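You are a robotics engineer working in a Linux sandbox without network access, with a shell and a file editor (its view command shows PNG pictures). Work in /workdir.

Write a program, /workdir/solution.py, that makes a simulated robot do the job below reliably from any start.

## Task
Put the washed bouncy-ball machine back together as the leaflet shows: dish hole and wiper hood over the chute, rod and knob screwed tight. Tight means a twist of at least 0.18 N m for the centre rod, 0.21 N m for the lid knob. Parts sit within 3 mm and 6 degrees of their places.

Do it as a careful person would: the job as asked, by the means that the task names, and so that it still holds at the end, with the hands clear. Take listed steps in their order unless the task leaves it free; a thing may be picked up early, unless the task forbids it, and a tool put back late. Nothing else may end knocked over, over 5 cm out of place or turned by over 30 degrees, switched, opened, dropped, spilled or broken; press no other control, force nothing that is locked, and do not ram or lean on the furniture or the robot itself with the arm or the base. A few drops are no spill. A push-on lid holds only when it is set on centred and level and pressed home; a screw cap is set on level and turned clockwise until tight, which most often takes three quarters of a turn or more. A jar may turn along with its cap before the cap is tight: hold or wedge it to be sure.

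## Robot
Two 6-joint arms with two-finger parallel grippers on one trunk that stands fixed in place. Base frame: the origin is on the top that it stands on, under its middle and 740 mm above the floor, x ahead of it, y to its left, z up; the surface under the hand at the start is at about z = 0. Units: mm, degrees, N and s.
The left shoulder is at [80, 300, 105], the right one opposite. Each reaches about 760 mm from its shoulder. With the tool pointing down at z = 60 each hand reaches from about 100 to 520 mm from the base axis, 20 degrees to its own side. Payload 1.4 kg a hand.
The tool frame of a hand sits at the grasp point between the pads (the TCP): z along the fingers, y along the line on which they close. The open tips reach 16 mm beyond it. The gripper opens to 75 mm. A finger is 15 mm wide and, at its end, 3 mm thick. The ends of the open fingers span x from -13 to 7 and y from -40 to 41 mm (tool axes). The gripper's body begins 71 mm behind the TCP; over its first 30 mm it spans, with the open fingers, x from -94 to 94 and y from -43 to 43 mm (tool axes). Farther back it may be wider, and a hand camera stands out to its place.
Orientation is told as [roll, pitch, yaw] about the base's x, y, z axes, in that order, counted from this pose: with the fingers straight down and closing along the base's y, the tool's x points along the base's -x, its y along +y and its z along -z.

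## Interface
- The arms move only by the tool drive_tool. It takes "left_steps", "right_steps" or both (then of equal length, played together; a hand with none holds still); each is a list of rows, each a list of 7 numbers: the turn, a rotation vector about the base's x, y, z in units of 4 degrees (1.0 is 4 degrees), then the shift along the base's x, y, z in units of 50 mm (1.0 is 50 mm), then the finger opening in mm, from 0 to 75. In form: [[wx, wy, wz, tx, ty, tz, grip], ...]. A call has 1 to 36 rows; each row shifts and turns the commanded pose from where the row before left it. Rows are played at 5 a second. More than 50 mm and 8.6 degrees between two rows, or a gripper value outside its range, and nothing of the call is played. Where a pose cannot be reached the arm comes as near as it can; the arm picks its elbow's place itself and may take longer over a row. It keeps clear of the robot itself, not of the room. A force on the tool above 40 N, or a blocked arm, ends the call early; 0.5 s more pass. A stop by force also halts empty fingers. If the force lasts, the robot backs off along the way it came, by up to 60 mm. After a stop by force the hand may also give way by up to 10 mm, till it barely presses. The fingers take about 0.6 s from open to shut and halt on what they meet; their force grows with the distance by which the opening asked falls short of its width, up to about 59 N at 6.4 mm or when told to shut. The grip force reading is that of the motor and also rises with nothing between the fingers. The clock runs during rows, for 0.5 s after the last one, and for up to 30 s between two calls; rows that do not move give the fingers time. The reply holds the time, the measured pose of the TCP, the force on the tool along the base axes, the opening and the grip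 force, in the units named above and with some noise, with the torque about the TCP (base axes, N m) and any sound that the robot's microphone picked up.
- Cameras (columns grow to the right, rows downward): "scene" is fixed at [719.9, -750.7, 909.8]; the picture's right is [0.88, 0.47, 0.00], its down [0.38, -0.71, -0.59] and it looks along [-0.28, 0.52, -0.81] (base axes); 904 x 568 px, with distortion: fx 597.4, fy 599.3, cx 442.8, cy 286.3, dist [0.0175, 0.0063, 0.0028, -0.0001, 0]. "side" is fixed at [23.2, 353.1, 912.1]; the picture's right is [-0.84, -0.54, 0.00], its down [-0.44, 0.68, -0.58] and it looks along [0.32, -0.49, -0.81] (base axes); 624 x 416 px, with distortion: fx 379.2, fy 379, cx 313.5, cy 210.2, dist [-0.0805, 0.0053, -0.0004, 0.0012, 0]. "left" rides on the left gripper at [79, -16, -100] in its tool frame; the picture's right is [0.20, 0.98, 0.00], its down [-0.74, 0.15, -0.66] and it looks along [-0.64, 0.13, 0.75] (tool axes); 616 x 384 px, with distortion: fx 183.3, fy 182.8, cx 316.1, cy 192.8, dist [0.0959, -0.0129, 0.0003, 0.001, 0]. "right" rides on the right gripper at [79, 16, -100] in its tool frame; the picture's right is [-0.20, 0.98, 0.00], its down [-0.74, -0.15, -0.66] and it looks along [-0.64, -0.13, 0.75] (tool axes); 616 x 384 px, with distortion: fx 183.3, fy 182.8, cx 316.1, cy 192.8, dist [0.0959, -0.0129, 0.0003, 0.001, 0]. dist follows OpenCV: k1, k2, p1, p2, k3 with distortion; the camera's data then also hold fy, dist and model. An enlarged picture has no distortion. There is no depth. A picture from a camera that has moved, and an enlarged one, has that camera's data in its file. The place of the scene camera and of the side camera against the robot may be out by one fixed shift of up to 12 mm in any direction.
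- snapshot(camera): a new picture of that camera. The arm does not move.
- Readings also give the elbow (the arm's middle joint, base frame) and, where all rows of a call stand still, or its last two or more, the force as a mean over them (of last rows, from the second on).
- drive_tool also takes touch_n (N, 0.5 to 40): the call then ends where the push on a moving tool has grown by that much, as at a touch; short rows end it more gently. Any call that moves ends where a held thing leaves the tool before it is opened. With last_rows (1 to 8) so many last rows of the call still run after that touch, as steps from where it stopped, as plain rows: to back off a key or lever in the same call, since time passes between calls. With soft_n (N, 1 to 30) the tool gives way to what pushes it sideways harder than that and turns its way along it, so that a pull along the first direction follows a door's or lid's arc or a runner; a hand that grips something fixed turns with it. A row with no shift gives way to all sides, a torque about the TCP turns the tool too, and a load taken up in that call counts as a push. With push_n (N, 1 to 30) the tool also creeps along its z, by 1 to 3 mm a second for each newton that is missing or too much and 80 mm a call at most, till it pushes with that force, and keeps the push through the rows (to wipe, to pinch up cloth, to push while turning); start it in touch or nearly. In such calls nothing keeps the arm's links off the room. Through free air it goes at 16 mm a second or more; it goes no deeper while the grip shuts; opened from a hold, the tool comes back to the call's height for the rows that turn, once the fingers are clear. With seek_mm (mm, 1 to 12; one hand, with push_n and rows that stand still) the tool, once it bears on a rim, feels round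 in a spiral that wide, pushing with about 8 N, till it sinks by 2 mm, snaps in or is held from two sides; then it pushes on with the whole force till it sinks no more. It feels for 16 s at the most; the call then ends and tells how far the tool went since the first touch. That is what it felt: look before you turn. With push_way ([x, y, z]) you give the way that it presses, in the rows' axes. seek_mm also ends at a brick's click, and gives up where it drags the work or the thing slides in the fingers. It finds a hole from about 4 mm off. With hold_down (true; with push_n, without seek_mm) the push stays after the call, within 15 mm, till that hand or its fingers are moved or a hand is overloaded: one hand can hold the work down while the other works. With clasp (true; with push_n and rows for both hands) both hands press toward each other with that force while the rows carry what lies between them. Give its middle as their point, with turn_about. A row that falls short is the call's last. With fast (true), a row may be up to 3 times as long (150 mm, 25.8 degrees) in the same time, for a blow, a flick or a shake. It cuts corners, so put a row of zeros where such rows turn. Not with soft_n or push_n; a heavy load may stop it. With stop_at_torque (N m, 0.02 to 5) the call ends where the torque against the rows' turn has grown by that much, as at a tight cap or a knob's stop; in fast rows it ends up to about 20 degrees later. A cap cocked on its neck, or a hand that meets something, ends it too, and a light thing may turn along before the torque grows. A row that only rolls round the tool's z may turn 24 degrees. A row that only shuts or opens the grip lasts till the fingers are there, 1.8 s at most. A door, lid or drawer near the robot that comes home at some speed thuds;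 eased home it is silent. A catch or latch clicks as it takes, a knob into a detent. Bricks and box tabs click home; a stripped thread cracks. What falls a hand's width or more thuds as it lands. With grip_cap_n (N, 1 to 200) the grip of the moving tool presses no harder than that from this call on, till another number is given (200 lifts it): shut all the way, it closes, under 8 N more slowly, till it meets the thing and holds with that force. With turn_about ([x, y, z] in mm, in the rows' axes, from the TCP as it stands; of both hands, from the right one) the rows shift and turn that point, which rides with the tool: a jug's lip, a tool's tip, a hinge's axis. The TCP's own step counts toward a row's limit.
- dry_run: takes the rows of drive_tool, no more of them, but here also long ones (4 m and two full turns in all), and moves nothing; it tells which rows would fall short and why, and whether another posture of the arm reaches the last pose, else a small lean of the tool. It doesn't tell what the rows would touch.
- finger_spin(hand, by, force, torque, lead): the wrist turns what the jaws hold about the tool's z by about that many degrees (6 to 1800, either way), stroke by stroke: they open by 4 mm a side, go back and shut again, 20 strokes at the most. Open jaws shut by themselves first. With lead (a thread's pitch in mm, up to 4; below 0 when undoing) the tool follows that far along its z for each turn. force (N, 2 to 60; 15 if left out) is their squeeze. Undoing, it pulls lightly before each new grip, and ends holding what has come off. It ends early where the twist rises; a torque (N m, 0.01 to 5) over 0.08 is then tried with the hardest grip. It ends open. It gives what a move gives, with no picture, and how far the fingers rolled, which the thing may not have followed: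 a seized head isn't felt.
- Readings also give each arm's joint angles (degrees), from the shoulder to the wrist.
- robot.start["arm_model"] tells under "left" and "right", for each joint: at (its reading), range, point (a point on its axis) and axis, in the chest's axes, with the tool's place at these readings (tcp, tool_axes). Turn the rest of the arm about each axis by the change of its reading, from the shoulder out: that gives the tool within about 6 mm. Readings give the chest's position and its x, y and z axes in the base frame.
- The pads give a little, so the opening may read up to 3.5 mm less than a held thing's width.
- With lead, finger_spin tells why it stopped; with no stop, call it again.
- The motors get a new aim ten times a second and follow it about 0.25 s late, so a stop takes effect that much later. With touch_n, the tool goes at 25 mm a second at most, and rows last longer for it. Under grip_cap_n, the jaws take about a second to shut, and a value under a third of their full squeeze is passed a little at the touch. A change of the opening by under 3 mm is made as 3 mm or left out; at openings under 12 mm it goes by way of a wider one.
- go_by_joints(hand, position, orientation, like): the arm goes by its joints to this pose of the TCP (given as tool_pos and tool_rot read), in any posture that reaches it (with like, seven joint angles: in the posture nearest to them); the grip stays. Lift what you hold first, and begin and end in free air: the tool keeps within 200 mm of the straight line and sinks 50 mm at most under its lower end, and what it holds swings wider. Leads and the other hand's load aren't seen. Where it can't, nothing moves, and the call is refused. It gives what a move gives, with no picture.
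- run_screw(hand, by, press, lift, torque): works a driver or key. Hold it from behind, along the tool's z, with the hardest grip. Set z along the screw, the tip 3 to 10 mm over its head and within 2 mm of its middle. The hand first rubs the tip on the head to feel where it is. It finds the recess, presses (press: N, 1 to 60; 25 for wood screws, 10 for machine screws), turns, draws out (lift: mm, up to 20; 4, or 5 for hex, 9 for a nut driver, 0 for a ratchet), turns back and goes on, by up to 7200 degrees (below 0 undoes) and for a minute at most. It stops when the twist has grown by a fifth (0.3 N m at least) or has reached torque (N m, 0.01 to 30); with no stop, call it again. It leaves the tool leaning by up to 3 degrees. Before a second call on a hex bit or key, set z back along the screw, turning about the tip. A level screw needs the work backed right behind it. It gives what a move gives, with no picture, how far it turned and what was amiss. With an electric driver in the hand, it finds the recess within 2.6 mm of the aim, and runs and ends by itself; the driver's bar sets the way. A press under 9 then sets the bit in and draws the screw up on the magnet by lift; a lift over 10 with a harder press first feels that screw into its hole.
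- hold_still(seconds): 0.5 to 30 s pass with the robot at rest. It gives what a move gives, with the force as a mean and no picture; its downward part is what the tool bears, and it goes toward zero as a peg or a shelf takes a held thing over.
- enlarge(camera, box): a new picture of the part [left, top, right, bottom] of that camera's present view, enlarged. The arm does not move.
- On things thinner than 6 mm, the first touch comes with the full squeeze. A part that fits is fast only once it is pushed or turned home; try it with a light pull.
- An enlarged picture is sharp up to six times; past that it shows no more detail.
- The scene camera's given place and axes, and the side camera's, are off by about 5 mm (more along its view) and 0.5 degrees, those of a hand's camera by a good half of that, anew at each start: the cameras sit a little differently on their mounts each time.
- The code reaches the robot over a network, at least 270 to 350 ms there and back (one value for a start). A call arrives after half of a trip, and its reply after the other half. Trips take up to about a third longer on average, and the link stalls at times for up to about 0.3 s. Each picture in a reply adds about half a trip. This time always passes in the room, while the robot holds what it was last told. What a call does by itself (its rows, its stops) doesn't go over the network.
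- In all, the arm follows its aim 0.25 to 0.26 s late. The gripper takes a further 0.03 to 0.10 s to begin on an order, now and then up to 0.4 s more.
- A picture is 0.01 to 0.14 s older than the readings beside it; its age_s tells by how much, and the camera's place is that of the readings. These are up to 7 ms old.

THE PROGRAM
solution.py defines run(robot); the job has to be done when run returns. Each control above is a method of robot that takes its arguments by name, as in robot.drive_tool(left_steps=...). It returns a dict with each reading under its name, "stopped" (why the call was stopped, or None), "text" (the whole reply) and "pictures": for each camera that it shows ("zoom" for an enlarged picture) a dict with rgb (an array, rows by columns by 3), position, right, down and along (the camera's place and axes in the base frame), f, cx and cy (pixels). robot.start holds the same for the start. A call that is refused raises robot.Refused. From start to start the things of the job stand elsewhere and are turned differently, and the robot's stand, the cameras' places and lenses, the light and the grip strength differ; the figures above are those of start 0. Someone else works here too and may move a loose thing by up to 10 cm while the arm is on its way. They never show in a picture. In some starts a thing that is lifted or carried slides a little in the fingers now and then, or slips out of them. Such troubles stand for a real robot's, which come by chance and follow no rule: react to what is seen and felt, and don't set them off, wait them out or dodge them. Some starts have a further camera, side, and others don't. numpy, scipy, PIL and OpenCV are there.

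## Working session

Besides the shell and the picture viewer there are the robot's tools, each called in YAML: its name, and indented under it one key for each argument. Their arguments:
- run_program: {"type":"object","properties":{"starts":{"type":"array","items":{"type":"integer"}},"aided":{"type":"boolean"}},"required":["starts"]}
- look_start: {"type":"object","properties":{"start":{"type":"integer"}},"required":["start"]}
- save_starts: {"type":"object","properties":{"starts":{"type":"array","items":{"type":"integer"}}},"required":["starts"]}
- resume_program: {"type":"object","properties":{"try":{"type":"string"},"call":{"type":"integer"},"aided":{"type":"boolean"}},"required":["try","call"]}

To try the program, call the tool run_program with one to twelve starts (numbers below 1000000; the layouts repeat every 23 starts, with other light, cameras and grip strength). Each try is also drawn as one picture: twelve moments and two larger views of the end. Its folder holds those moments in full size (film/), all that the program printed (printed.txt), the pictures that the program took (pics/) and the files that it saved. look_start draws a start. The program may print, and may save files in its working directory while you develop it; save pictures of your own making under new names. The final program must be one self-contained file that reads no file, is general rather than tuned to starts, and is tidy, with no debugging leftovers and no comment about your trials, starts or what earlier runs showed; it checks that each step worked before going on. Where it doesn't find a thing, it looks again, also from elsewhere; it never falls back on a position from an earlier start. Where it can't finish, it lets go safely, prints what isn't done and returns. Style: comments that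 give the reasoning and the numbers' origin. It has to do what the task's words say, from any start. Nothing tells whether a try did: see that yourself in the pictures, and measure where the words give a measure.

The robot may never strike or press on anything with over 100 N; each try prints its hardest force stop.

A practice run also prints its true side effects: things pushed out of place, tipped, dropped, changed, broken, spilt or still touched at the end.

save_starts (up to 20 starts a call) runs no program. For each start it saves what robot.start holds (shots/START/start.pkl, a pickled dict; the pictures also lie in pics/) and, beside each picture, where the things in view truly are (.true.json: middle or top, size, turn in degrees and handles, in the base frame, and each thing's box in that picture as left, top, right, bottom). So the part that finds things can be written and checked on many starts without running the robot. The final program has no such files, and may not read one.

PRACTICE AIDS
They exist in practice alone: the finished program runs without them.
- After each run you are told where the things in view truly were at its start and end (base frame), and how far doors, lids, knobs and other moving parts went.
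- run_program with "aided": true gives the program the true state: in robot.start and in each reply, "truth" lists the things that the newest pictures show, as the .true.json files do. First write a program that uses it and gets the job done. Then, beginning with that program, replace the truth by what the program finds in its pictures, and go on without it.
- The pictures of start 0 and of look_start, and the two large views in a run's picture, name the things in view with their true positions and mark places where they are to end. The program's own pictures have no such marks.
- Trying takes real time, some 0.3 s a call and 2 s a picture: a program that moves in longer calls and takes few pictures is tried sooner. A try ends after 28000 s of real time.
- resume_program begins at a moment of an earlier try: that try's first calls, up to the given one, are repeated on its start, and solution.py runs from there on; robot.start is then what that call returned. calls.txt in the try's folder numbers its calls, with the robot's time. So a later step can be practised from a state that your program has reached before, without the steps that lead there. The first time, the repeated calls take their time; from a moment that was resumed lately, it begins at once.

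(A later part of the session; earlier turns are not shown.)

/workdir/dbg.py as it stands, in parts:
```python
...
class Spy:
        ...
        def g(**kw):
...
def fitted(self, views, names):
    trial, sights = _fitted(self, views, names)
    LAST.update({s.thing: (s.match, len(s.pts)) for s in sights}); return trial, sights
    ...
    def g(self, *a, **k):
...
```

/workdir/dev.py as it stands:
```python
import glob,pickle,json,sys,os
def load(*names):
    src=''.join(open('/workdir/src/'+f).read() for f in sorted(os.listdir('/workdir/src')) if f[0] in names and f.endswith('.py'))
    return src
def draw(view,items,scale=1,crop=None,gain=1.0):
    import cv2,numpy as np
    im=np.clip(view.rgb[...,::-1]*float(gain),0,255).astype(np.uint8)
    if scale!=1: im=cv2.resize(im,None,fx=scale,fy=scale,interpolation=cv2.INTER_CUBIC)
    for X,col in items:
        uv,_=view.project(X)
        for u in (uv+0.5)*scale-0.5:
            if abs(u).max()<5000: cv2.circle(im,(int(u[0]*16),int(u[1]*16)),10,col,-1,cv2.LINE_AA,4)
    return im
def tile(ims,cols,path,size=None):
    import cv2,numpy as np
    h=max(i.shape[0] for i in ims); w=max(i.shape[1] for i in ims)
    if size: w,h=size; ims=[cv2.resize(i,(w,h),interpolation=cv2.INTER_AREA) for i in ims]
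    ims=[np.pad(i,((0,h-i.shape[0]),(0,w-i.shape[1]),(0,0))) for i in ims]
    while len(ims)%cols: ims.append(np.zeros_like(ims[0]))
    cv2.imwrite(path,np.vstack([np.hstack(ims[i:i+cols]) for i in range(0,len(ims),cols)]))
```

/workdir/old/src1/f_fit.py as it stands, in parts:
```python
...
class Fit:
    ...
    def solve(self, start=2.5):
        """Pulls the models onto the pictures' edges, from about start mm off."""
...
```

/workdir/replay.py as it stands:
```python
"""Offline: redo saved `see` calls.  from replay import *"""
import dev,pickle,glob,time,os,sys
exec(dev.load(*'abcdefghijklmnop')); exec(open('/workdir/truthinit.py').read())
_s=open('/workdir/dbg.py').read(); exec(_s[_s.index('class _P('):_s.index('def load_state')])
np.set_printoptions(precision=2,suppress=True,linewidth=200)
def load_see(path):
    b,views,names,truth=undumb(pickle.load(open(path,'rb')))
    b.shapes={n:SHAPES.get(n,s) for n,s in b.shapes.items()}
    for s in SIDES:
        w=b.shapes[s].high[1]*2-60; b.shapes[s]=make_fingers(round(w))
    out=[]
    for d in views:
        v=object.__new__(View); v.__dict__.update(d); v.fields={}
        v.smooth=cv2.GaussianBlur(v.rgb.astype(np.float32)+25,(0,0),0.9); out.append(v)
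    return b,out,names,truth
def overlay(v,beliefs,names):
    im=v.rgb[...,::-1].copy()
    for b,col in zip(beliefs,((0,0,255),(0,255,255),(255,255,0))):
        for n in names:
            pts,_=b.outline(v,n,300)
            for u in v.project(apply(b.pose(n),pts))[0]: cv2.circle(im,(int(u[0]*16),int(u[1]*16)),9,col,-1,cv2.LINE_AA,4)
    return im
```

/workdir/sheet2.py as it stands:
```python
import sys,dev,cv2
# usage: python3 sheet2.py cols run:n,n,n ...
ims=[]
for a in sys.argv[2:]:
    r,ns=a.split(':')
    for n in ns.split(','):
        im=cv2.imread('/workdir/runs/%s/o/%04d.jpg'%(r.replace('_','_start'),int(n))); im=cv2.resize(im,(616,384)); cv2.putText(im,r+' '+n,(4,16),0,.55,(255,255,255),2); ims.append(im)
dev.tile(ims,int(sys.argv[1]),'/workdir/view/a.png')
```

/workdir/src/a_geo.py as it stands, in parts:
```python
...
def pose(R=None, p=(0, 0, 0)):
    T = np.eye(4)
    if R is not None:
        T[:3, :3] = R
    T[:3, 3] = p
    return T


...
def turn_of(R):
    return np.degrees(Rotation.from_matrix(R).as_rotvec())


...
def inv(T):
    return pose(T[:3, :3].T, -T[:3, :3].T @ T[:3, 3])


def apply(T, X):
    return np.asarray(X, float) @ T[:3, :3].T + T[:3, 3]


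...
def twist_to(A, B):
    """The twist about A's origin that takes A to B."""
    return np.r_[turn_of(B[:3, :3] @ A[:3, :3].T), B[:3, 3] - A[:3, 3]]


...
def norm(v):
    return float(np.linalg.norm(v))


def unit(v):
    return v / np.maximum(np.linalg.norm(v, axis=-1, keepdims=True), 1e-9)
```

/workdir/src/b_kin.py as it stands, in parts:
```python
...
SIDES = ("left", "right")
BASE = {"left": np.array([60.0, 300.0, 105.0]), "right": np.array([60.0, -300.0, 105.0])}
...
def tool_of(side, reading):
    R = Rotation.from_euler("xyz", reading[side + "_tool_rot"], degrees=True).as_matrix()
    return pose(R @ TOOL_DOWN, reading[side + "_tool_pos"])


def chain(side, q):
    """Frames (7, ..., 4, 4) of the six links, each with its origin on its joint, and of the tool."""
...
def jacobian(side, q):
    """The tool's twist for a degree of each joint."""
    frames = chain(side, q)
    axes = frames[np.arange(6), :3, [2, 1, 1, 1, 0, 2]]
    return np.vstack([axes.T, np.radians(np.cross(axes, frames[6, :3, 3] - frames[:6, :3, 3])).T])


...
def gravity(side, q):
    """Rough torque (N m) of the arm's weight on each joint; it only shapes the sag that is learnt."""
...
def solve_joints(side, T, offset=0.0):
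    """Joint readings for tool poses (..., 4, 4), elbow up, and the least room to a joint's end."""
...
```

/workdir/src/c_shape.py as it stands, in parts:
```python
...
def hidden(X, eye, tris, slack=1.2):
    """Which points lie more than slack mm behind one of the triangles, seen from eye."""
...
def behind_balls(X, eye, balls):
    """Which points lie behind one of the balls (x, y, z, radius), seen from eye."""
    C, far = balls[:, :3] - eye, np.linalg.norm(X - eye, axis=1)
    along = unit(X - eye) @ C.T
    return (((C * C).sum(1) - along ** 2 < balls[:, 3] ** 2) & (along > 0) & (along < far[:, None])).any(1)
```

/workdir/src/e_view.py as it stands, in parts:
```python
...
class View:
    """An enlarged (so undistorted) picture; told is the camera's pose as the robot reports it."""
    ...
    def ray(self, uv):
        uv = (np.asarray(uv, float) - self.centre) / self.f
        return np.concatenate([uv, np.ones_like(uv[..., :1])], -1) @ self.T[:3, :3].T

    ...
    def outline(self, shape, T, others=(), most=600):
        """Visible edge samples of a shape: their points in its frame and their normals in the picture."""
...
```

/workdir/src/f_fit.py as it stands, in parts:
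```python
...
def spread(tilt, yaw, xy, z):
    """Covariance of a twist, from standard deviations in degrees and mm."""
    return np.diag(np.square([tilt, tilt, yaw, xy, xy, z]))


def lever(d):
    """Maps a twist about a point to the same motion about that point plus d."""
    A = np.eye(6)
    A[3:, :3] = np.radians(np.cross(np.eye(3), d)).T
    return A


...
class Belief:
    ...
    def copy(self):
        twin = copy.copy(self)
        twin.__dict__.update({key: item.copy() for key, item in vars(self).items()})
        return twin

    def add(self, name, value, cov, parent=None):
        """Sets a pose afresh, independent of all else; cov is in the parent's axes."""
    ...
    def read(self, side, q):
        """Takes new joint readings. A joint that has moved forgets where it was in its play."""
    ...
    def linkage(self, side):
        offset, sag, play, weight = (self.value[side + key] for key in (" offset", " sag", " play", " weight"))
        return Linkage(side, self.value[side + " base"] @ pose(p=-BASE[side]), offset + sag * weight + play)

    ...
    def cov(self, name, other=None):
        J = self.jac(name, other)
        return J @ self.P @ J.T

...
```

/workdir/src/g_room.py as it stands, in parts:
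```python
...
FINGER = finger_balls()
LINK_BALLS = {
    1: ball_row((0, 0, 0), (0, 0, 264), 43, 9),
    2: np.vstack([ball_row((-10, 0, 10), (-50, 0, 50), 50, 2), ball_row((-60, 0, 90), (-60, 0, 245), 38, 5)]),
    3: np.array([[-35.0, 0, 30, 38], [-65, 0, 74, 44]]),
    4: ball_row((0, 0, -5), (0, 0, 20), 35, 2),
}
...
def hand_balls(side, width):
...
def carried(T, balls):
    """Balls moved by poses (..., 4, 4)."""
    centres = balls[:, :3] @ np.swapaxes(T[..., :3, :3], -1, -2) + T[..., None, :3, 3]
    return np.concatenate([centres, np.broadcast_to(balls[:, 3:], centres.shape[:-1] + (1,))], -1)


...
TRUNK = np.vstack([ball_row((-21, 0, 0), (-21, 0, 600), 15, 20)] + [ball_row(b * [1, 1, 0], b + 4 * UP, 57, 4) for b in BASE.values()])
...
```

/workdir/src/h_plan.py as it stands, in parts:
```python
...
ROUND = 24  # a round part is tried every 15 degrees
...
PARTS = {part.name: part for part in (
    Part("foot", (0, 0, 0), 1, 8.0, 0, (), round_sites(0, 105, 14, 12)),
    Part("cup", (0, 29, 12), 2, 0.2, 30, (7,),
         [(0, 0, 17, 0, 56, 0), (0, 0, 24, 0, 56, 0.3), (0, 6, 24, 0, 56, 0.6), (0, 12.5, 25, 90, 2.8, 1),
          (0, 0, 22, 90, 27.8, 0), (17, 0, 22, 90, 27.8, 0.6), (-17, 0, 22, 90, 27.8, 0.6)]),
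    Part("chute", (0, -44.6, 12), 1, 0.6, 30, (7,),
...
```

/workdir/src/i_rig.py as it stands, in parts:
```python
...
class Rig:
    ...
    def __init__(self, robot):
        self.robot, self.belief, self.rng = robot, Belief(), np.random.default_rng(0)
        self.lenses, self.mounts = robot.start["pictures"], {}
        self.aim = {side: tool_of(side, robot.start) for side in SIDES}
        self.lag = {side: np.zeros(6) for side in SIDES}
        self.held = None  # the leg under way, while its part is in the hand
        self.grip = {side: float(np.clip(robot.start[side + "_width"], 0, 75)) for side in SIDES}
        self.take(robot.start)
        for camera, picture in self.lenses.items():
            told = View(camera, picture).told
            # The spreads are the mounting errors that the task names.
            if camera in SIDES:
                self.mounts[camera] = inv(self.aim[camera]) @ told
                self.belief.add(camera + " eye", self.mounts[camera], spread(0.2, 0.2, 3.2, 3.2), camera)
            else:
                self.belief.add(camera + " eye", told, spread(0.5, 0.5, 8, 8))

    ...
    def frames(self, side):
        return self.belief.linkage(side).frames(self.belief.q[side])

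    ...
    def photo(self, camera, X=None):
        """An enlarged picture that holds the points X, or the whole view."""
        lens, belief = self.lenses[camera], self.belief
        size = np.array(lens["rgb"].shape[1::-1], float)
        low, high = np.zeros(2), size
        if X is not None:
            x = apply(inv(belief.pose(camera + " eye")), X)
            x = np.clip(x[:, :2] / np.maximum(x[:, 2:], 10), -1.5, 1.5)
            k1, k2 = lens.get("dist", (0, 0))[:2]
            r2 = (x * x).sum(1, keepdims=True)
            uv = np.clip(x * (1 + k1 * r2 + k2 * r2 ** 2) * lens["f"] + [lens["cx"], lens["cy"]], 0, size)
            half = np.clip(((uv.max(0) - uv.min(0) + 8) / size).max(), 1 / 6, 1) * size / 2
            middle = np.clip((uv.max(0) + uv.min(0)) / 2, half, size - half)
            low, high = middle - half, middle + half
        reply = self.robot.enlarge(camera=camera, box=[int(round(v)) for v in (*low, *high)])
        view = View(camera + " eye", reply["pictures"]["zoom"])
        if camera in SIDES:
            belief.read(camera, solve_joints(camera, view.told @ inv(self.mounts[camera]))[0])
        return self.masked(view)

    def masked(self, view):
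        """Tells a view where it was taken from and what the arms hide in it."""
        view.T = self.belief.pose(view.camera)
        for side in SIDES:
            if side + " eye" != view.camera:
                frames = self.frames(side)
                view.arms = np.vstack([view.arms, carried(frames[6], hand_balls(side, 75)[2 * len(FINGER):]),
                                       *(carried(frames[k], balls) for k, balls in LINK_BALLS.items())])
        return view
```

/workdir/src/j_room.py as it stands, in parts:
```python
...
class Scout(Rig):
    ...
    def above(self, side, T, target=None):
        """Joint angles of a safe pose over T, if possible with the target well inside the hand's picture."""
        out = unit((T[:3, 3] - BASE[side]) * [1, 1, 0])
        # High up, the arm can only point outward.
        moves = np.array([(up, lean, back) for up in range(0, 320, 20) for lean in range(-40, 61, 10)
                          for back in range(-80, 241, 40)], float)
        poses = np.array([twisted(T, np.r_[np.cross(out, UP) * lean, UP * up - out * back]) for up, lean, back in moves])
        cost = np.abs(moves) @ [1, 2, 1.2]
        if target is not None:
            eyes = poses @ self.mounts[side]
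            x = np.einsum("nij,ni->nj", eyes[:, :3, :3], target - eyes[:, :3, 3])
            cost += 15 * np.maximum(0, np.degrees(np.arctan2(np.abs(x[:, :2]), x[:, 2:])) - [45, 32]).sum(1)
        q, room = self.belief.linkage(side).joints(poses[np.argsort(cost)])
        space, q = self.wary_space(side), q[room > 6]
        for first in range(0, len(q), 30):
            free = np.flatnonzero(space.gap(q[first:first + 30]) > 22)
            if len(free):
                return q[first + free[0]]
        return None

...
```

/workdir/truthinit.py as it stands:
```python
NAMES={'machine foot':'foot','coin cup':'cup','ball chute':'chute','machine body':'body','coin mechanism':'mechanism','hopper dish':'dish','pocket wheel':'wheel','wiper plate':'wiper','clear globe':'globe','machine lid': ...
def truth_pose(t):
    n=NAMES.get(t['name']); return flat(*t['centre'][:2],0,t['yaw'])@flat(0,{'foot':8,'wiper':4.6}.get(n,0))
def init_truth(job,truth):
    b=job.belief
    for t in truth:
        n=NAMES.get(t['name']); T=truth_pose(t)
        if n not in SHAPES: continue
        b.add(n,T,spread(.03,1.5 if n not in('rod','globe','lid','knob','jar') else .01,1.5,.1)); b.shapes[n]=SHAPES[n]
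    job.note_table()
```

```bash
cd /workdir; python3 - < armmodel.py 2>&1 | cut -c1-260
```

```text
[-0.46 -1.08  1.   -1.53 -0.52 -0.19  0.34  0.2  -0.16] | [0.45 0.34 0.32 1.3  2.81 3.74]
[-0.49  0.63 -0.58  1.33 -0.95 -0.61 -0.12 -0.25 -0.53] | [0.93 0.27 0.19 1.58 2.68 2.68]
[-0.27  0.26 -0.49  0.72 -1.02 -0.27  0.82 -0.19 -0.83] | [0.2  0.2  0.23 0.81 0.87 1.02]
[ 0.02  0.12 -0.18  0.34  0.39 -0.75  0.13 -0.46 -0.23] | [0.35 0.38 0.19 1.28 0.99 0.73]
[-0.27  0.82 -0.44  0.7   0.35  0.53 -0.19  0.17  0.29] | [0.08 0.16 0.14 1.88 1.7  1.6 ]
[-0.81  0.11  0.78  0.08 -1.53 -1.03  0.17  0.6   0.38] | [0.09 0.39 0.08 2.46 1.62 1.31]
2590.632871680815
[(1655, 'tBx'), (2116, 'rBy'), (2183, 't0y'), (2183, 't1y'), (2183, 't2y')]
[(1393, 'rBy'), (1536, 'r1z'), (1554, 'rCz'), (1554, 'rCy'), (1579, 'r5x')]
[(1288, 'rCz'), (1288, 'rCy'), (1311, 'har4_2'), (1315, 'r5y'), (1316, 'har4_1')]
[(1213, 'sag3'), (1216, 'har4_2'), (1217, 'har4_1'), (1236, 'r5y'), (1237, 'rCx')]
[(1143, 'har4_2'), (1144, 'har4_1'), (1158, 'har1_1'), (1160, 'sag1'), (1170, 'har1_2')]
[(1082, 'har1_1'), (1083, 'sag1'), (1093, 'har1_2'), (1122, 't0z'), (1122, 'tBz')]
[(1064, 'r1z'), (1073, 't0z'), (1073, 'tBz'), (1076, 'r2x'), (1077, 'har0_1')]
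[(1056, 't0z'), (1056, 'tBz'), (1059, 'har4_1'), (1060, 't0x'), (1061, 'har0_1')]
[-0.05  0.1   0.15 -1.72 -0.09  0.12  0.25  0.1   0.29 -2.62 -0.72 -0.13  0.48 -0.24  0.06  0.34  0.02  0.3   0.6 ] | [0.14 0.12 0.13 0.79 0.71 0.56]
[-0.07  0.61  0.16  1.34 -1.22 -0.64  0.29 -0.05 -0.89  2.44 -1.7   0.72  0.69 -0.67  0.77  0.72 -0.48 -0.52 -0.73] | [0.52 0.21 0.17 0.8  2.49 1.11]
[-0.4   0.11  0.19  0.33 -0.74 -0.51  0.98 -0.14 -0.87  0.89 -0.75  0.27  0.27 -0.22 -0.06  0.39 -0.11  0.27  0.21] | [0.11 0.12 0.11 0.66 0.54 0.73]
[ 0.01  0.4   0.04 -0.05  0.49 -0.6  -0.04 -0.63 -0.38  0.1  -1.16  0.19  0.58  0.12 -0.72 -0.31  0.08  0.17  0.18] | [0.16 0.1  0.16 0.55 0.83 0.46]
[ 0.1   0.07  0.54  0.63  0.41  0.88  0.03  0.52  0.62  1.83 -0.58 -0.09  0.34 -0.19 -0.29  0.23  0.06 -0.23 -0.03] | [0.02 0.05 0.08 0.52 0.24 0.47]
[-0.28 -0.5  -0.11  0.86 -0.93 -0.83  0.45  0.52  0.64  1.    0.96 -0.33  0.94  0.46 -0.55  0.41  0.05 -0.55 -1.34] | [0.08 0.06 0.04 0.73 0.5  1.12]
```

```bash
cd /workdir; cat > /tmp/t.py <<'E'
exec(open('replay.py').read())
ims=[]
for path in ('runs/022_start35/v/0128.pkl','runs/022_start35/v/0091.pkl','runs/022_start45/v/0117.pkl','runs/022_start40/v/0123.pkl'):
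    b,(v,),names,truth=load_see(path); side=v.camera[:-4]; v.T=b.pose(v.camera)
    fr=b.linkage(side).frames(b.q[side])
    balls=np.vstack([carried(fr[6],hand_balls(side,75)[2*len(FINGER):-11]),*(carried(fr[k],x) for k,x in LINK_BALLS.items())])
    h,w=v.rgb.shape[:2]; uv=np.stack(np.meshgrid(np.arange(0,w,1.),np.arange(0,h,1.)),-1).reshape(-1,2)
    X=v.T[:3,3]+unit(v.ray(uv))*700
    m=behind_balls(X,v.T[:3,3],balls).reshape(h,w)
    m2=hidden(X,v.T[:3,3],apply(b.pose(side),b.shapes[side].tris)).reshape(h,w)
    im=np.clip(v.rgb[...,::-1]*1.4,0,255).astype(np.uint8).copy()
    for mm,c in ((m,(0,255,255)),(m2,(0,0,255))):
        cs,_=cv2.findContours(mm.astype(np.uint8),cv2.RETR_LIST,cv2.CHAIN_APPROX_NONE); cv2.drawContours(im,cs,-1,c,1)
    ims.append(im)
cv2.imwrite('view/a.png',np.vstack([np.hstack(ims[:2]),np.hstack(ims[2:])]))
E
python3 - < /tmp/t.py
```

```text
(no output)
```

View /workdir/view/a.png

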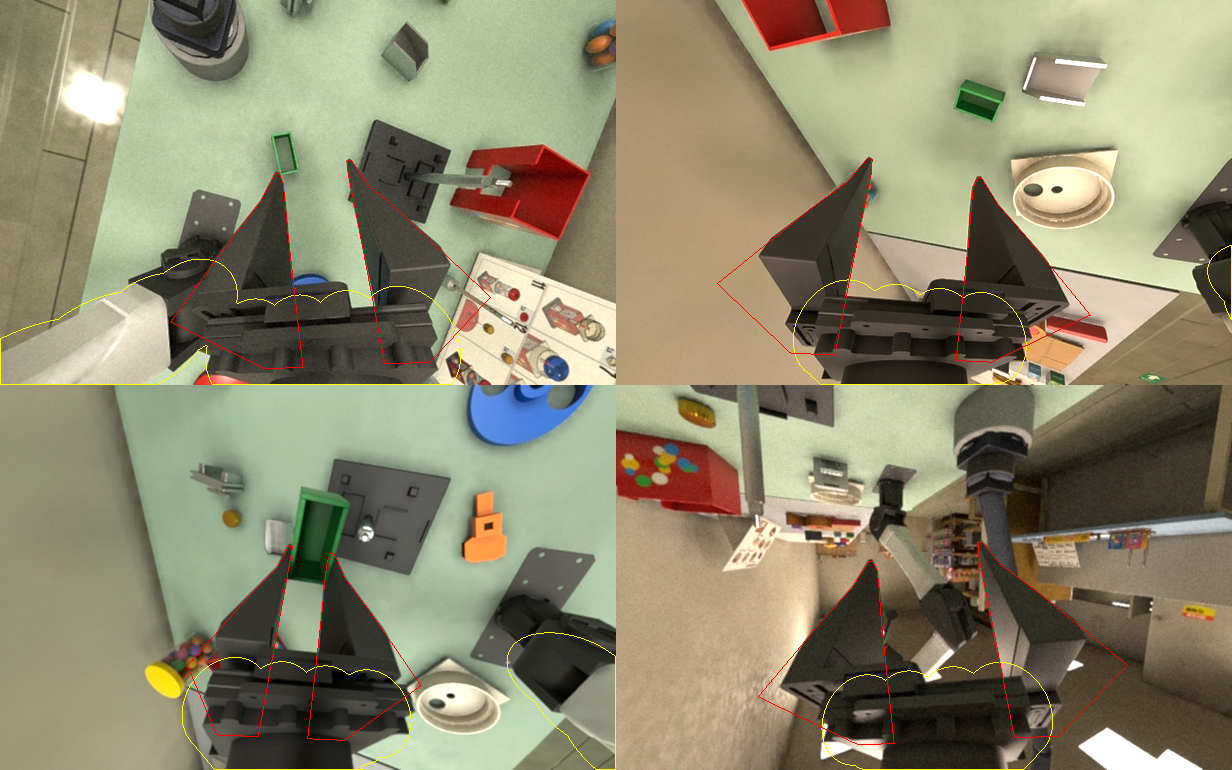

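```bash
cd /workdir; python3 - <<'E'
import re
p='src/i_rig.py'; s=open(p).read()
old=s[s.index('    def masked(self, view):'):]
new='''    def masked(self, view):
        """Tells a view where it was taken from and what the robot hides in it."""
        view.T, balls = self.belief.pose(view.camera), [TRUNK + [0, 0, 0, 4]]
        for side in SIDES:
            frames = self.frames(side)
            balls += [carried(frames[k], b) for k, b in {**LINK_BALLS, 6: hand_balls(side, 75)[2 * len(FINGER):]}.items()]
        balls = np.vstack(balls)
        view.arms = balls[np.linalg.norm(balls[:, :3] - view.T[:3, 3], axis=1) > balls[:, 3] + 65]  # not the camera's bracket
        return view
'''
s=s.replace(old,new)
s=s.replace('''            belief.read(camera, solve_joints(camera, view.told @ inv(self.mounts[camera]))[0])
''','''            # The arm creeps on a little after its last reading, which the picture's pose tells.
            self.mounts[camera].append(inv(tool_of(camera, self.reply)) @ view.told)
            belief.read(camera, solve_joints(camera, view.told @ inv(np.mean(self.mounts[camera], 0)))[0])
''')
s=s.replace('''                self.mounts[camera] = inv(self.aim[camera]) @ told
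                self.belief.add(camera + " eye", self.mounts[camera], spread(0.2, 0.2, 3.2, 3.2), camera)
''','''                self.belief.add(camera + " eye", inv(self.aim[camera]) @ told, spread(0.2, 0.2, 3.2, 3.2), camera)
''')
s=s.replace('''self.lenses, self.mounts = robot.start["pictures"], {}''','''self.lenses, self.mounts = robot.start["pictures"], {side: [] for side in SIDES}''')
open(p,'w').write(s)
p='src/j_room.py'; s=open(p).read()
s=s.replace('eyes = poses @ self.mounts[side]','eyes = poses @ self.belief.value[side + " eye"]')
open(p,'w').write(s)
E
cat > armdata.py <<'E'
exec(open('replay.py').read())
exec("class R: pass")
out={}
for run in sys.argv[1:] or sorted(glob.glob('runs/022_*')):
    rows=[]
    for path in sorted(glob.glob(run+'/v/*.pkl')):
        b,(v,),names,truth=load_see(path); side=v.camera[:-4]
        if side not in SIDES or len(names)<8 or v.f>260: continue
        if rows and rows[-1][0]==side and np.abs(rows[-1][1]-b.q[side]).max()<3: continue
        r=object.__new__(Rig); r.belief=b; r.masked(v)
        use=[]
        for n in names:
            t=truth.get(n)
            if n in('jar','leaflet') or t is None: continue
            if b.parent[n] is None and t['tilt']<1 and t['foot_top_z'][0]<1: b.add(n,truth_pose(t),spread(.03,.3 if PARTS[n].fold!=ROUND else .01,.35,.1)); use.append(n)
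            elif b.parent[n]=='foot': b.add(n,b.value[n],spread(.1,.3,.3,.3),'foot'); use.append(n)
        T0=b.pose(v.camera); b.add(v.camera,T0,spread(.8,.8,4,4))
        use=sorted(use,key=lambda n:-len(b.outline(v,n,200)[0]))
        t,s=b.fitted([v],use); good=[x.thing for x in s if x.match>.6 and len(x.pts)>60]
        if len(good)<3: continue
        t,s=b.fitted([v],good)
        rows.append((side,b.q[side],v.told,t.pose(v.camera),t.cov(v.camera),T0,path))
    out[run]=rows; print(run,len(rows),flush=True)
pickle.dump(out,open('armdata%d.pkl'%os.getpid(),'wb'))
E
(python3 armdata.py runs/022_start4{1,2,3} runs/022_start3{5,6} > /tmp/a1 2>&1 &  python3 armdata.py runs/022_start4{4,5,0} runs/022_start3{7,8,9} > /tmp/a2 2>&1; wait); cat /tmp/a1 /tmp/a2; ls armdata*
```

```text
runs/022_start41 26
runs/022_start42 13
runs/022_start43 8
runs/022_start35 12
runs/022_start36 11
runs/022_start44 27
runs/022_start45 5
runs/022_start40 4
runs/022_start37 4
runs/022_start38 17
runs/022_start39 9
armdata.py
armdata5844.pkl
armdata5845.pkl
```

```bash
cd /workdir; cat > armmodel2.py <<'E'
import dev,pickle,glob
exec(dev.load(*'abcdefg'))
np.set_printoptions(precision=2,suppress=True,linewidth=200)
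res={}
for f in glob.glob('armdata[0-9]*.pkl'): res.update(pickle.load(open(f,'rb')))
def feats(side,q,C):
    fr=chain(side,q); F={}; c=C[:3,3]
    J=lever(c-fr[6][:3,3])@jacobian(side,q); g=gravity(side,q)
    for j in range(6):
        F['off%d'%j]=J[:,j]
        F['sag%d'%j]=J[:,j]*g[j]
        for k in (1,2,3):
            F['har%d_%d'%(j,k)]=np.c_[J[:,j]*np.sin(k*np.radians(q[j])),J[:,j]*np.cos(k*np.radians(q[j]))]
    for k in (1,2,3): F['har_%d'%k]=np.hstack([F['har%d_%d'%(j,k)] for j in range(6)])
    F['off']=J
    for k,T in [('B',pose(p=BASE[side]))]+list(enumerate(fr[:6]))+[('C',C)]:
        for a in range(3):
            F['t%s%s'%(k,'xyz'[a])]=np.r_[0,0,0,T[:3,a]]
            F['r%s%s'%(k,'xyz'[a])]=lever(c-T[:3,3])@np.r_[T[:3,a],0,0,0]
    for t in 'tr':
        F[t+'C']=np.c_[tuple(F[t+'C'+a] for a in 'xyz')]; F[t+'Bxy']=np.c_[tuple(F[t+'B'+a] for a in 'xy')]
        F[t+'links']=np.c_[tuple(F['%s%d%s'%(t,k,a)] for k in range(6) for a in 'xyz')]
    return {k:v.reshape(6,-1) for k,v in F.items()},J
sets=[]
for run,rows in res.items():
    for side in SIDES:
        L=[r for r in rows if r[0]==side]
        if len(L)<3: continue
        m0=np.mean([inv(chain(side,r[1])[6])@r[2] for r in L],0)
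        FJ=[feats(side,r[1],r[2]) for r in L]
        sets.append((run[-2:]+side[0],FJ,[twist_to(r[2],r[3]) for r in L],[r[4] for r in L],[twist_to(r[5],r[3]) for r in L]))
print([(s[0],len(s[1])) for s in sets])
print('online prediction error rms',np.sqrt(np.mean(np.square([d for s in sets for d in s[4][2:]]),0)),'meas sd',np.sqrt(np.median([np.diag(c) for s in sets for c in s[3]],0)))
def nll(sig,show=False):
    tot=0
    for name,FJ,Y,C,_ in sets:
        A=np.vstack([np.hstack([F[k]*v for k,v in sig.items() if k not in('play','noise')]) for F,J in FJ]); y=np.concatenate(Y)
        S=A@A.T+block_diag(*[c*sig['noise']**2+J@J.T*sig['play']**2 for c,(F,J) in zip(C,FJ)])
        z=np.linalg.solve(np.linalg.cholesky(S),y).reshape(-1,6); e=(z*z).sum(1)
        tot+=(14*np.log1p(e/8)).sum()+np.linalg.slogdet(S)[1]
        if show: print(name,np.round(e))
    return tot
sig=dict(play=.13,noise=1.,off=1.6,sag1=.12,sag2=.12,sag3=.5,sag4=.8,sag5=1.5,tBxy=8,tBz=4,rBxy=1.2,tC=3.2,rC=.2)
def tune(sig,keys):
    for k in keys:
        c=[(nll({**sig,k:sig[k]*f}),f) for f in (.5,.7,1,1.4,2)]; sig[k]*=min(c)[1]
print(nll(sig,True))
for it in range(4):
    c=sorted((min(nll({**sig,k:v}) for v in ((1,3) if k[0]=='t' else (.2,.6))),k) for k in sets[0][1][0][0] if k not in sig and (k[:4]=='har_' or 'links' in k or k[0] in 'trh'))
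    print([(round(a),k) for a,k in c[:8]]); k=c[0][1]; sig[k]=1.5 if k[0]=='t' else .4
    tune(sig,[k]+list(sig)); print(round(nll(sig)),{k:round(v,2) for k,v in sig.items()})
nll(sig,True)
E
python3 - < armmodel2.py 2>&1 | cut -c1-260
```

```text
[('44l', 5), ('44r', 22), ('45l', 4), ('38r', 15), ('39l', 7), ('41l', 6), ('41r', 20), ('42l', 4), ('42r', 9), ('43l', 6), ('35l', 3), ('35r', 9), ('36l', 8), ('36r', 3)]
online prediction error rms [0.41 0.9  0.42 2.65 2.07 1.5 ] meas sd [0.05 0.07 0.05 0.44 0.45 0.39]
44l [4. 2. 7. 7. 1.]
44r [ 1.  9.  8.  3.  4. 12.  4.  2.  2.  3.  1.  5.  4.  5.  3.  2.  9.  3. 11.  9. 24.  8.]
45l [ 10. 209. 193.  87.]
38r [ 3.  8.  4.  4.  4.  5. 15.  5.  4. 20.  3.  4.  6. 14.  4.]
39l [2. 2. 5. 2. 1. 2. 1.]
41l [ 3.  4.  2.  1. 20.  1.]
41r [11. 21.  2.  2.  8.  5.  5. 15.  4.  1. 16. 17. 26.  5.  4.  1. 14.  5. 17.  4.]
42l [ 1.  1.  9. 10.]
42r [1. 3. 3. 1. 3. 5. 9. 1. 1.]
43l [ 2.  7.  3.  1. 11.  5.]
35l [ 3.  3. 12.]
35r [ 3.  1.  3.  1.  7.  5. 30.  8. 14.]
36l [4. 9. 0. 2. 1. 6. 4. 5.]
36r [ 7. 15.  2.]
538.4459864433866
[(532, 't4y'), (535, 'r4z'), (535, 'r5z'), (537, 'r3y'), (537, 'r2x'), (537, 't1z'), (538, 't3z'), (538, 'tBx')]
367 {'play': 0.07, 'noise': 1.4, 'off': 1.6, 'sag1': 0.06, 'sag2': 0.06, 'sag3': 0.25, 'sag4': 0.8, 'sag5': 3.0, 'tBxy': 5.6, 'tBz': 2.8, 'rBxy': 0.84, 'tC': 2.24, 'rC': 0.2, 't4y': 0.75}
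[(359, 'r1z'), (363, 'tBx'), (364, 'har5_1'), (364, 'r4z'), (364, 'r5z'), (365, 'har0_3'), (365, 'tCz'), (366, 'har_1')]
355 {'play': 0.07, 'noise': 1.4, 'off': 1.6, 'sag1': 0.04, 'sag2': 0.03, 'sag3': 0.25, 'sag4': 0.8, 'sag5': 3.0, 'tBxy': 5.6, 'tBz': 2.8, 'rBxy': 0.59, 'tC': 2.24, 'rC': 0.2, 't4y': 0.75, 'r1z': 0.14}
[(347, 'rBy'), (352, 'tBx'), (352, 'r4z'), (352, 'r5z'), (353, 'tCz'), (353, 'har4_2'), (354, 'r3y'), (354, 't4z')]
333 {'play': 0.07, 'noise': 1.4, 'off': 1.6, 'sag1': 0.04, 'sag2': 0.01, 'sag3': 0.25, 'sag4': 0.8, 'sag5': 4.2, 'tBxy': 5.6, 'tBz': 2.8, 'rBxy': 0.29, 'tC': 2.24, 'rC': 0.2, 't4y': 0.75, 'r1z': 0.14, 'rBy': 1.12}
[(330, 'tBx'), (330, 'har0_3'), (330, 'r4z'), (330, 'r5z'), (331, 'har4_2'), (331, 'tCz'), (332, 'r3y'), (332, 't4z')]
319 {'play': 0.07, 'noise': 1.4, 'off': 1.6, 'sag1': 0.04, 'sag2': 0.01, 'sag3': 0.25, 'sag4': 0.8, 'sag5': 2.94, 'tBxy': 5.6, 'tBz': 2.8, 'rBxy': 0.15, 'tC': 2.24, 'rC': 0.2, 't4y': 0.75, 'r1z': 0.14, 'rBy': 1.12, 'tBx': 6.0}
44l [ 5.  3. 13.  8.  4.]
44r [ 2.  8. 14.  2.  5.  9.  7.  4.  3.  4.  1.  6.  4.  7.  4.  4.  9.  5. 10. 10. 20. 13.]
45l [ 13. 301. 449. 145.]
38r [ 4.  8.  7.  4.  9.  7. 15.  7.  4. 22.  7.  9.  6. 14.  5.]
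39l [2. 3. 5. 3. 1. 1. 1.]
41l [ 4.  6.  3.  3. 14.  2.]
41r [13. 25.  4.  4. 10.  7.  9. 26.  9.  1. 22. 22. 24. 10.  5.  3. 10.  4. 22.  3.]
42l [ 1.  2. 15.  9.]
42r [ 1.  3.  4.  2.  3.  7. 12.  2.  4.]
43l [ 2.  8.  5.  1. 17.  4.]
35l [ 4.  7. 12.]
35r [ 4.  2.  4.  1.  9.  5. 43.  7. 24.]
36l [ 5.  6.  1.  3.  3.  7.  4. 10.]
36r [ 8. 20.  2.]
```

```bash
cd /workdir; python3 - <<'E'
s=open('armmodel2.py').read()
s=s.replace("        for k in (1,2,3):\n            F['har%d","        F['tan%d'%j]=J[:,j]*np.tanh(g[j]/[1,.5,.5,.1,.1,.01][j]); F['hsg%d'%j]=J[:,j]*np.tanh(g[j]/[1,.5,.5,.1,.1,.01][j]*5)\n        for k in (1,2,3):\n            F['har%d",1)
s=s[:s.index("print(nll(sig,True))")]+'''
sig.update(play=.1,noise=1.3,sag5=3,sag3=.3,tBxy=7)
for name,FJ,Y,C,P in sets:
    if name=='45l': print(np.array(Y)); print(np.array(P)); print([(r[1],r[6][-8:]) for r in res['runs/022_start45'] if r[0]=='left'])
sets=[s for s in sets if s[0]!='45l']
print(nll(sig))
print(sorted((round(min(nll({**sig,k:v}) for v in (.1,.3,.8))),k) for k in sets[0][1][0][0] if k[:3] in('tan','hsg','har')or 'links' in k)[:12])
'''
open('/tmp/t.py','w').write(s)
E
python3 - < /tmp/t.py | cut -c1-600; python3 sheet2.py 2 022_45:79,81,92,93
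```

```text
[('44l', 5), ('44r', 22), ('45l', 4), ('38r', 15), ('39l', 7), ('41l', 6), ('41r', 20), ('42l', 4), ('42r', 9), ('43l', 6), ('35l', 3), ('35r', 9), ('36l', 8), ('36r', 3)]
online prediction error rms [0.41 0.9  0.42 2.65 2.07 1.5 ] meas sd [0.05 0.07 0.05 0.44 0.45 0.39]
[[ -2.42  -2.37   4.96  -5.01   5.48  13.92]
 [ -0.99  -2.14   1.06 -10.29  -2.81   2.08]
 [  0.23  -2.75   2.7   -8.42   0.19   3.32]
 [  0.63  -2.07   1.28  -7.83  -0.69   7.06]]
[[-2.37 -2.6   5.12 -1.74  6.31 12.46]
 [ 2.71 -0.22 -3.94  1.43 -6.32 -2.43]
 [ 1.82  1.73 -1.88  0.76  1.74  0.61]
 [ 1.16  0.24 -2.49 -1.63 -3.12 -3.4 ]]
[(array([ 20.63, -15.49,  82.86,  83.  ,   2.09,  -0.17]), '0079.pkl'), (array([-34.81, -14.35,  81.6 ,  84.48,  -0.28,   0.27]), '0081.pkl'), (array([ 14.95, -37.96, 115.51,  75.48,   6.96,  -5.39]), '0092.pkl'), (array([ -0.41,  -8.24,  99.28,  72.97,  17.21, -83.6 ]), '0117.pkl')]
288.569912379705
[(287, 'har4_3'), (288, 'har1_2'), (288, 'har4_2'), (288, 'hsg1'), (288, 'hsg3'), (288, 'tan1'), (288, 'tan3'), (288, 'tan4'), (288, 'tlinks'), (289, 'har1_1'), (289, 'har1_3'), (289, 'har2_1')]
```

View /workdir/view/a.png

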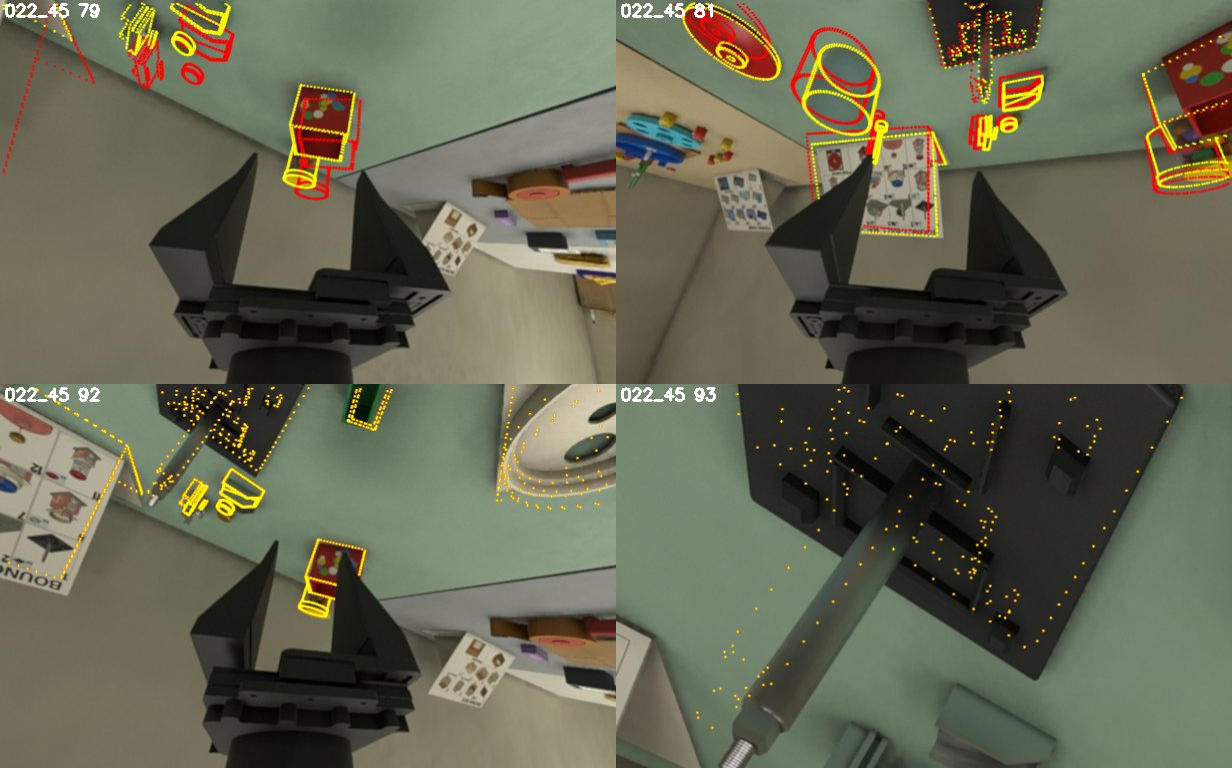

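```bash
cd /workdir; cat > /tmp/t.py <<'E'
exec(open('replay.py').read())
b,(v,),names,truth=load_see('runs/022_start45/v/0079.pkl')
t,s=b.fitted([v],names)
print([(x.thing,round(x.match,2),len(x.pts)) for x in s if len(x.pts)])
v.rgb=np.clip(v.rgb*1.7,0,255).astype(np.uint8)
raw=v.rgb[...,::-1].copy()
im=overlay(v,[t],names)
cv2.imwrite('view/a.png',np.vstack([cv2.resize(x[:220,:400],None,fx=3,fy=3,interpolation=cv2.INTER_CUBIC) for x in (raw,im)]))
print(v.f,v.centre, twist_to(b.pose(v.camera),t.pose(v.camera)))
E
python3 - < /tmp/t.py; grep -B3 -A3 'see #79' runs/022_start45/log.txt | cut -c1-200
```

```text
[('chute', 0.58, 310), ('body', 0.76, 476), ('mechanism', 0.57, 457), ('jar', 0.5, 421), ('knob', 0.62, 155), ('leaflet', 0.92, 59)]
197.8 [310.3 193.3] [-1.72 -3.71  5.26 -7.05  0.43  4.75]
 see #76 side 2.2s cup 0.77/472 err[-0.2  0.9 -0.1] yaw1.1 tilt0.0/0.0; chut 0.57/422; glob 0.67/714; body 0.85/701; foot 0.51/685; jar 0.60/533; dish 0.64/510; leaf 0.78/511; lid 0.63/362; knob 0.72/
 see #77 left 0.1s left 0.81/294  
  #78 t90 driv l n12  [280.1, 376.8, 279.1] F [-4.2, 1.0, -5.3] M [-0.04, 0.03, -0.09] w 75.0  
 see #79 left 2.3s chut 0.58/310 err[ 0.  -0.4 -0.6] yaw0.3 tilt0.0/0.0; body 0.76/476; mech 0.68/472; jar 0.48/420; knob 0.72/155; leaf 0.93/58 
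  #80 t97 driv l n15  [251.6, 167.7, 278.5] F [1.0, 1.6, -1.8] M [-0.02, -0.03, -0.05] w 75.0  
 see #81 left 2.6s glob 0.62/1000 err[-1.1 -0.8  0. ] yaw0.0 tilt0.1/0.0; chut!! 0.31/441; rod 0.83/236; lid 0.76/584; jar!! 0.14/390; mech 0.60/480; leaf 0.48/466; foot 0.74/394; knob!! 0.27/156; bod
  #82 t105 driv l n21  [149.9, 395.2, 359.4] F [0.6, -0.6, 1.8] M [0.01, 0.08, 0.06] w 75.0  
```

View /workdir/view/a.png

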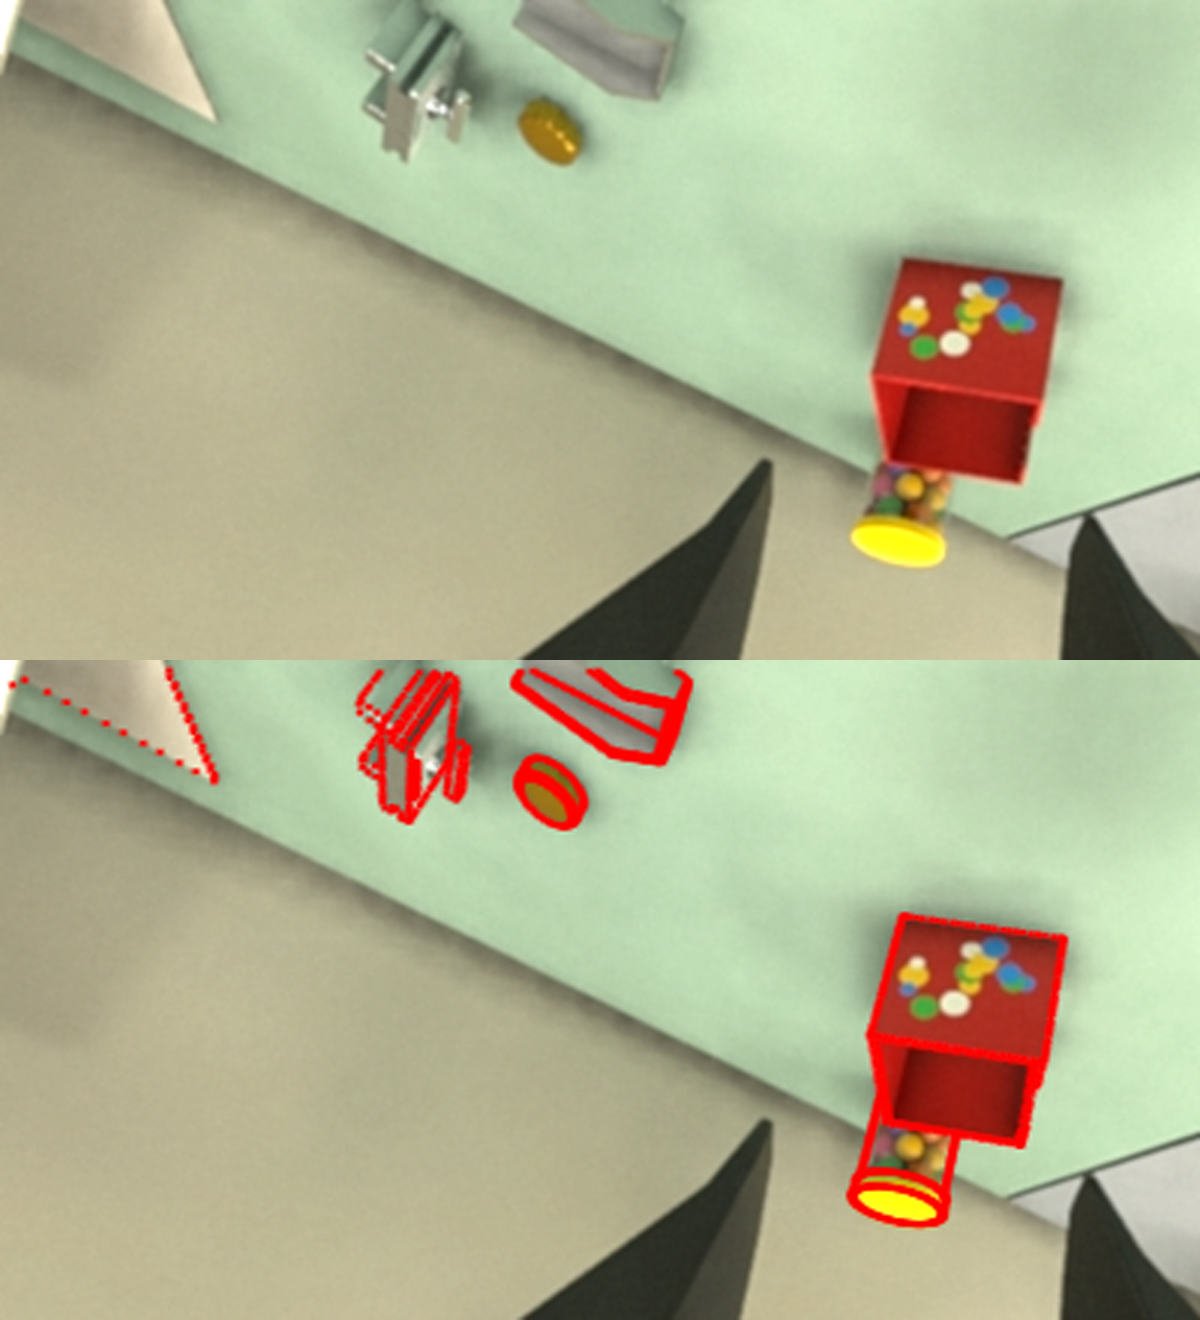

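```bash
cd /workdir; cat > sv.py <<'E'
"""Offline access to the saved survey pictures."""
exec(open('/workdir/replay.py').read())
def survey_path(S): return 'runs/0%d_start%d/survey.pkl'%(18 if S<35 else 22,S)
def load_survey(S):
    data,truth=pickle.load(open(survey_path(S),'rb'))
    return [(c,box,dict(p,rgb=cv2.imdecode(p['rgb'],1)),r) for c,box,p,r in data],truth
E
cat > /tmp/t.py <<'E'
exec(open('sv.py').read())
for S in (45,40):
    data,truth=load_survey(S)
    for c,box,p,r in data:
        if c=='left':
            T=inv(tool_of(c,r))@View(c,p).told
            print(S,box,round(p.get('age_s',0),2),turn_of(T[:3,:3]),T[:3,3],r['left_joint angles'] if box[2]-box[0]>600 else '')
E
python3 - < /tmp/t.py | head -30
```

```text
45 [0, 0, 616, 384] 0.04 [-34.36 -27.87  74.66] [ 78.39 -16.81 -99.11] [-46.1, -15.0, 0.0, 82.2, 84.1, 87.5, -1.3]
45 [0, 0, 205, 128] 0.04 [-34.34 -27.89  74.66] [ 78.28 -16.89 -99.16] 
45 [205, 0, 411, 128] 0.05 [-34.92 -27.44  74.88] [ 78.21 -16.03 -99.03] 
45 [411, 0, 616, 128] 0.02 [-34.77 -27.64  75.15] [ 78.49 -16.67 -98.94] 
45 [0, 128, 205, 256] 0.02 [-34.77 -27.64  75.15] [ 78.49 -16.67 -98.94] 
45 [205, 128, 411, 256] 0.05 [-34.77 -27.64  75.15] [ 78.49 -16.67 -98.94] 
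45 [411, 128, 616, 256] 0.02 [-34.77 -27.64  75.16] [ 78.49 -16.67 -98.94] 
45 [0, 0, 616, 384] 0.02 [-34.39 -27.9   74.67] [ 78.3  -16.34 -99.02] [-0.3, -14.9, 0.0, 82.0, 84.2, 89.8, 0.0]
45 [0, 0, 205, 128] 0.05 [-34.39 -27.9   74.67] [ 78.3  -16.34 -99.02] 
45 [205, 0, 411, 128] 0.05 [-34.38 -27.9   74.67] [ 78.3  -16.34 -99.02] 
45 [411, 0, 616, 128] 0.05 [-34.38 -27.9   74.67] [ 78.3  -16.34 -99.02] 
45 [0, 128, 205, 256] 0.05 [-34.38 -27.89  74.67] [ 78.3  -16.34 -99.02] 
45 [205, 128, 411, 256] 0.03 [-34.38 -27.89  74.67] [ 78.3  -16.34 -99.02] 
45 [411, 128, 616, 256] 0.04 [-34.38 -27.89  74.67] [ 78.3  -16.34 -99.02] 
45 [0, 0, 616, 384] 0.03 [-34.36 -27.91  74.7 ] [ 78.58 -15.64 -99.32] [49.6, -14.5, 0.0, 81.9, 84.0, 89.8, -0.2]
45 [0, 0, 205, 128] 0.04 [-34.36 -27.91  74.7 ] [ 78.58 -15.64 -99.32] 
45 [205, 0, 411, 128] 0.02 [-34.37 -27.91  74.7 ] [ 78.58 -15.64 -99.32] 
45 [411, 0, 616, 128] 0.02 [-34.37 -27.91  74.7 ] [ 78.58 -15.64 -99.32] 
45 [0, 128, 205, 256] 0.04 [-34.37 -27.91  74.7 ] [ 78.58 -15.64 -99.32] 
45 [205, 128, 411, 256] 0.03 [-34.37 -27.91  74.7 ] [ 78.58 -15.64 -99.32] 
45 [411, 128, 616, 256] 0.02 [-34.36 -27.91  74.7 ] [ 78.58 -15.64 -99.32] 
40 [0, 0, 616, 384] 0.05 [-34.29 -27.99  74.71] [ 78.39 -15.19 -99.34] [-45.0, -15.3, 0.0, 82.3, 83.7, 89.4, 0.1]
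40 [0, 0, 205, 128] 0.03 [-34.29 -27.99  74.71] [ 78.34 -15.19 -99.42] 
40 [205, 0, 411, 128] 0.04 [-34.29 -27.99  74.71] [ 78.34 -15.19 -99.42] 
40 [411, 0, 616, 128] 0.05 [-34.29 -27.99  74.71] [ 78.34 -15.19 -99.42] 
40 [0, 128, 205, 256] 0.02 [-34.29 -27.99  74.72] [ 78.34 -15.19 -99.42] 
40 [205, 128, 411, 256] 0.04 [-34.3  -28.    74.71] [ 78.34 -15.19 -99.42] 
40 [411, 128, 616, 256] 0.05 [-34.3  -28.    74.71] [ 78.4  -15.26 -99.46] 
40 [0, 0, 616, 384] 0.03 [-34.23 -28.04  74.75] [ 79.58 -15.8  -99.7 ] [-0.4, -15.2, 0.0, 82.1, 84.3, 89.7, 0.0]
40 [0, 0, 205, 128] 0.03 [-34.23 -28.04  74.75] [ 79.58 -15.8  -99.7 ] 
```

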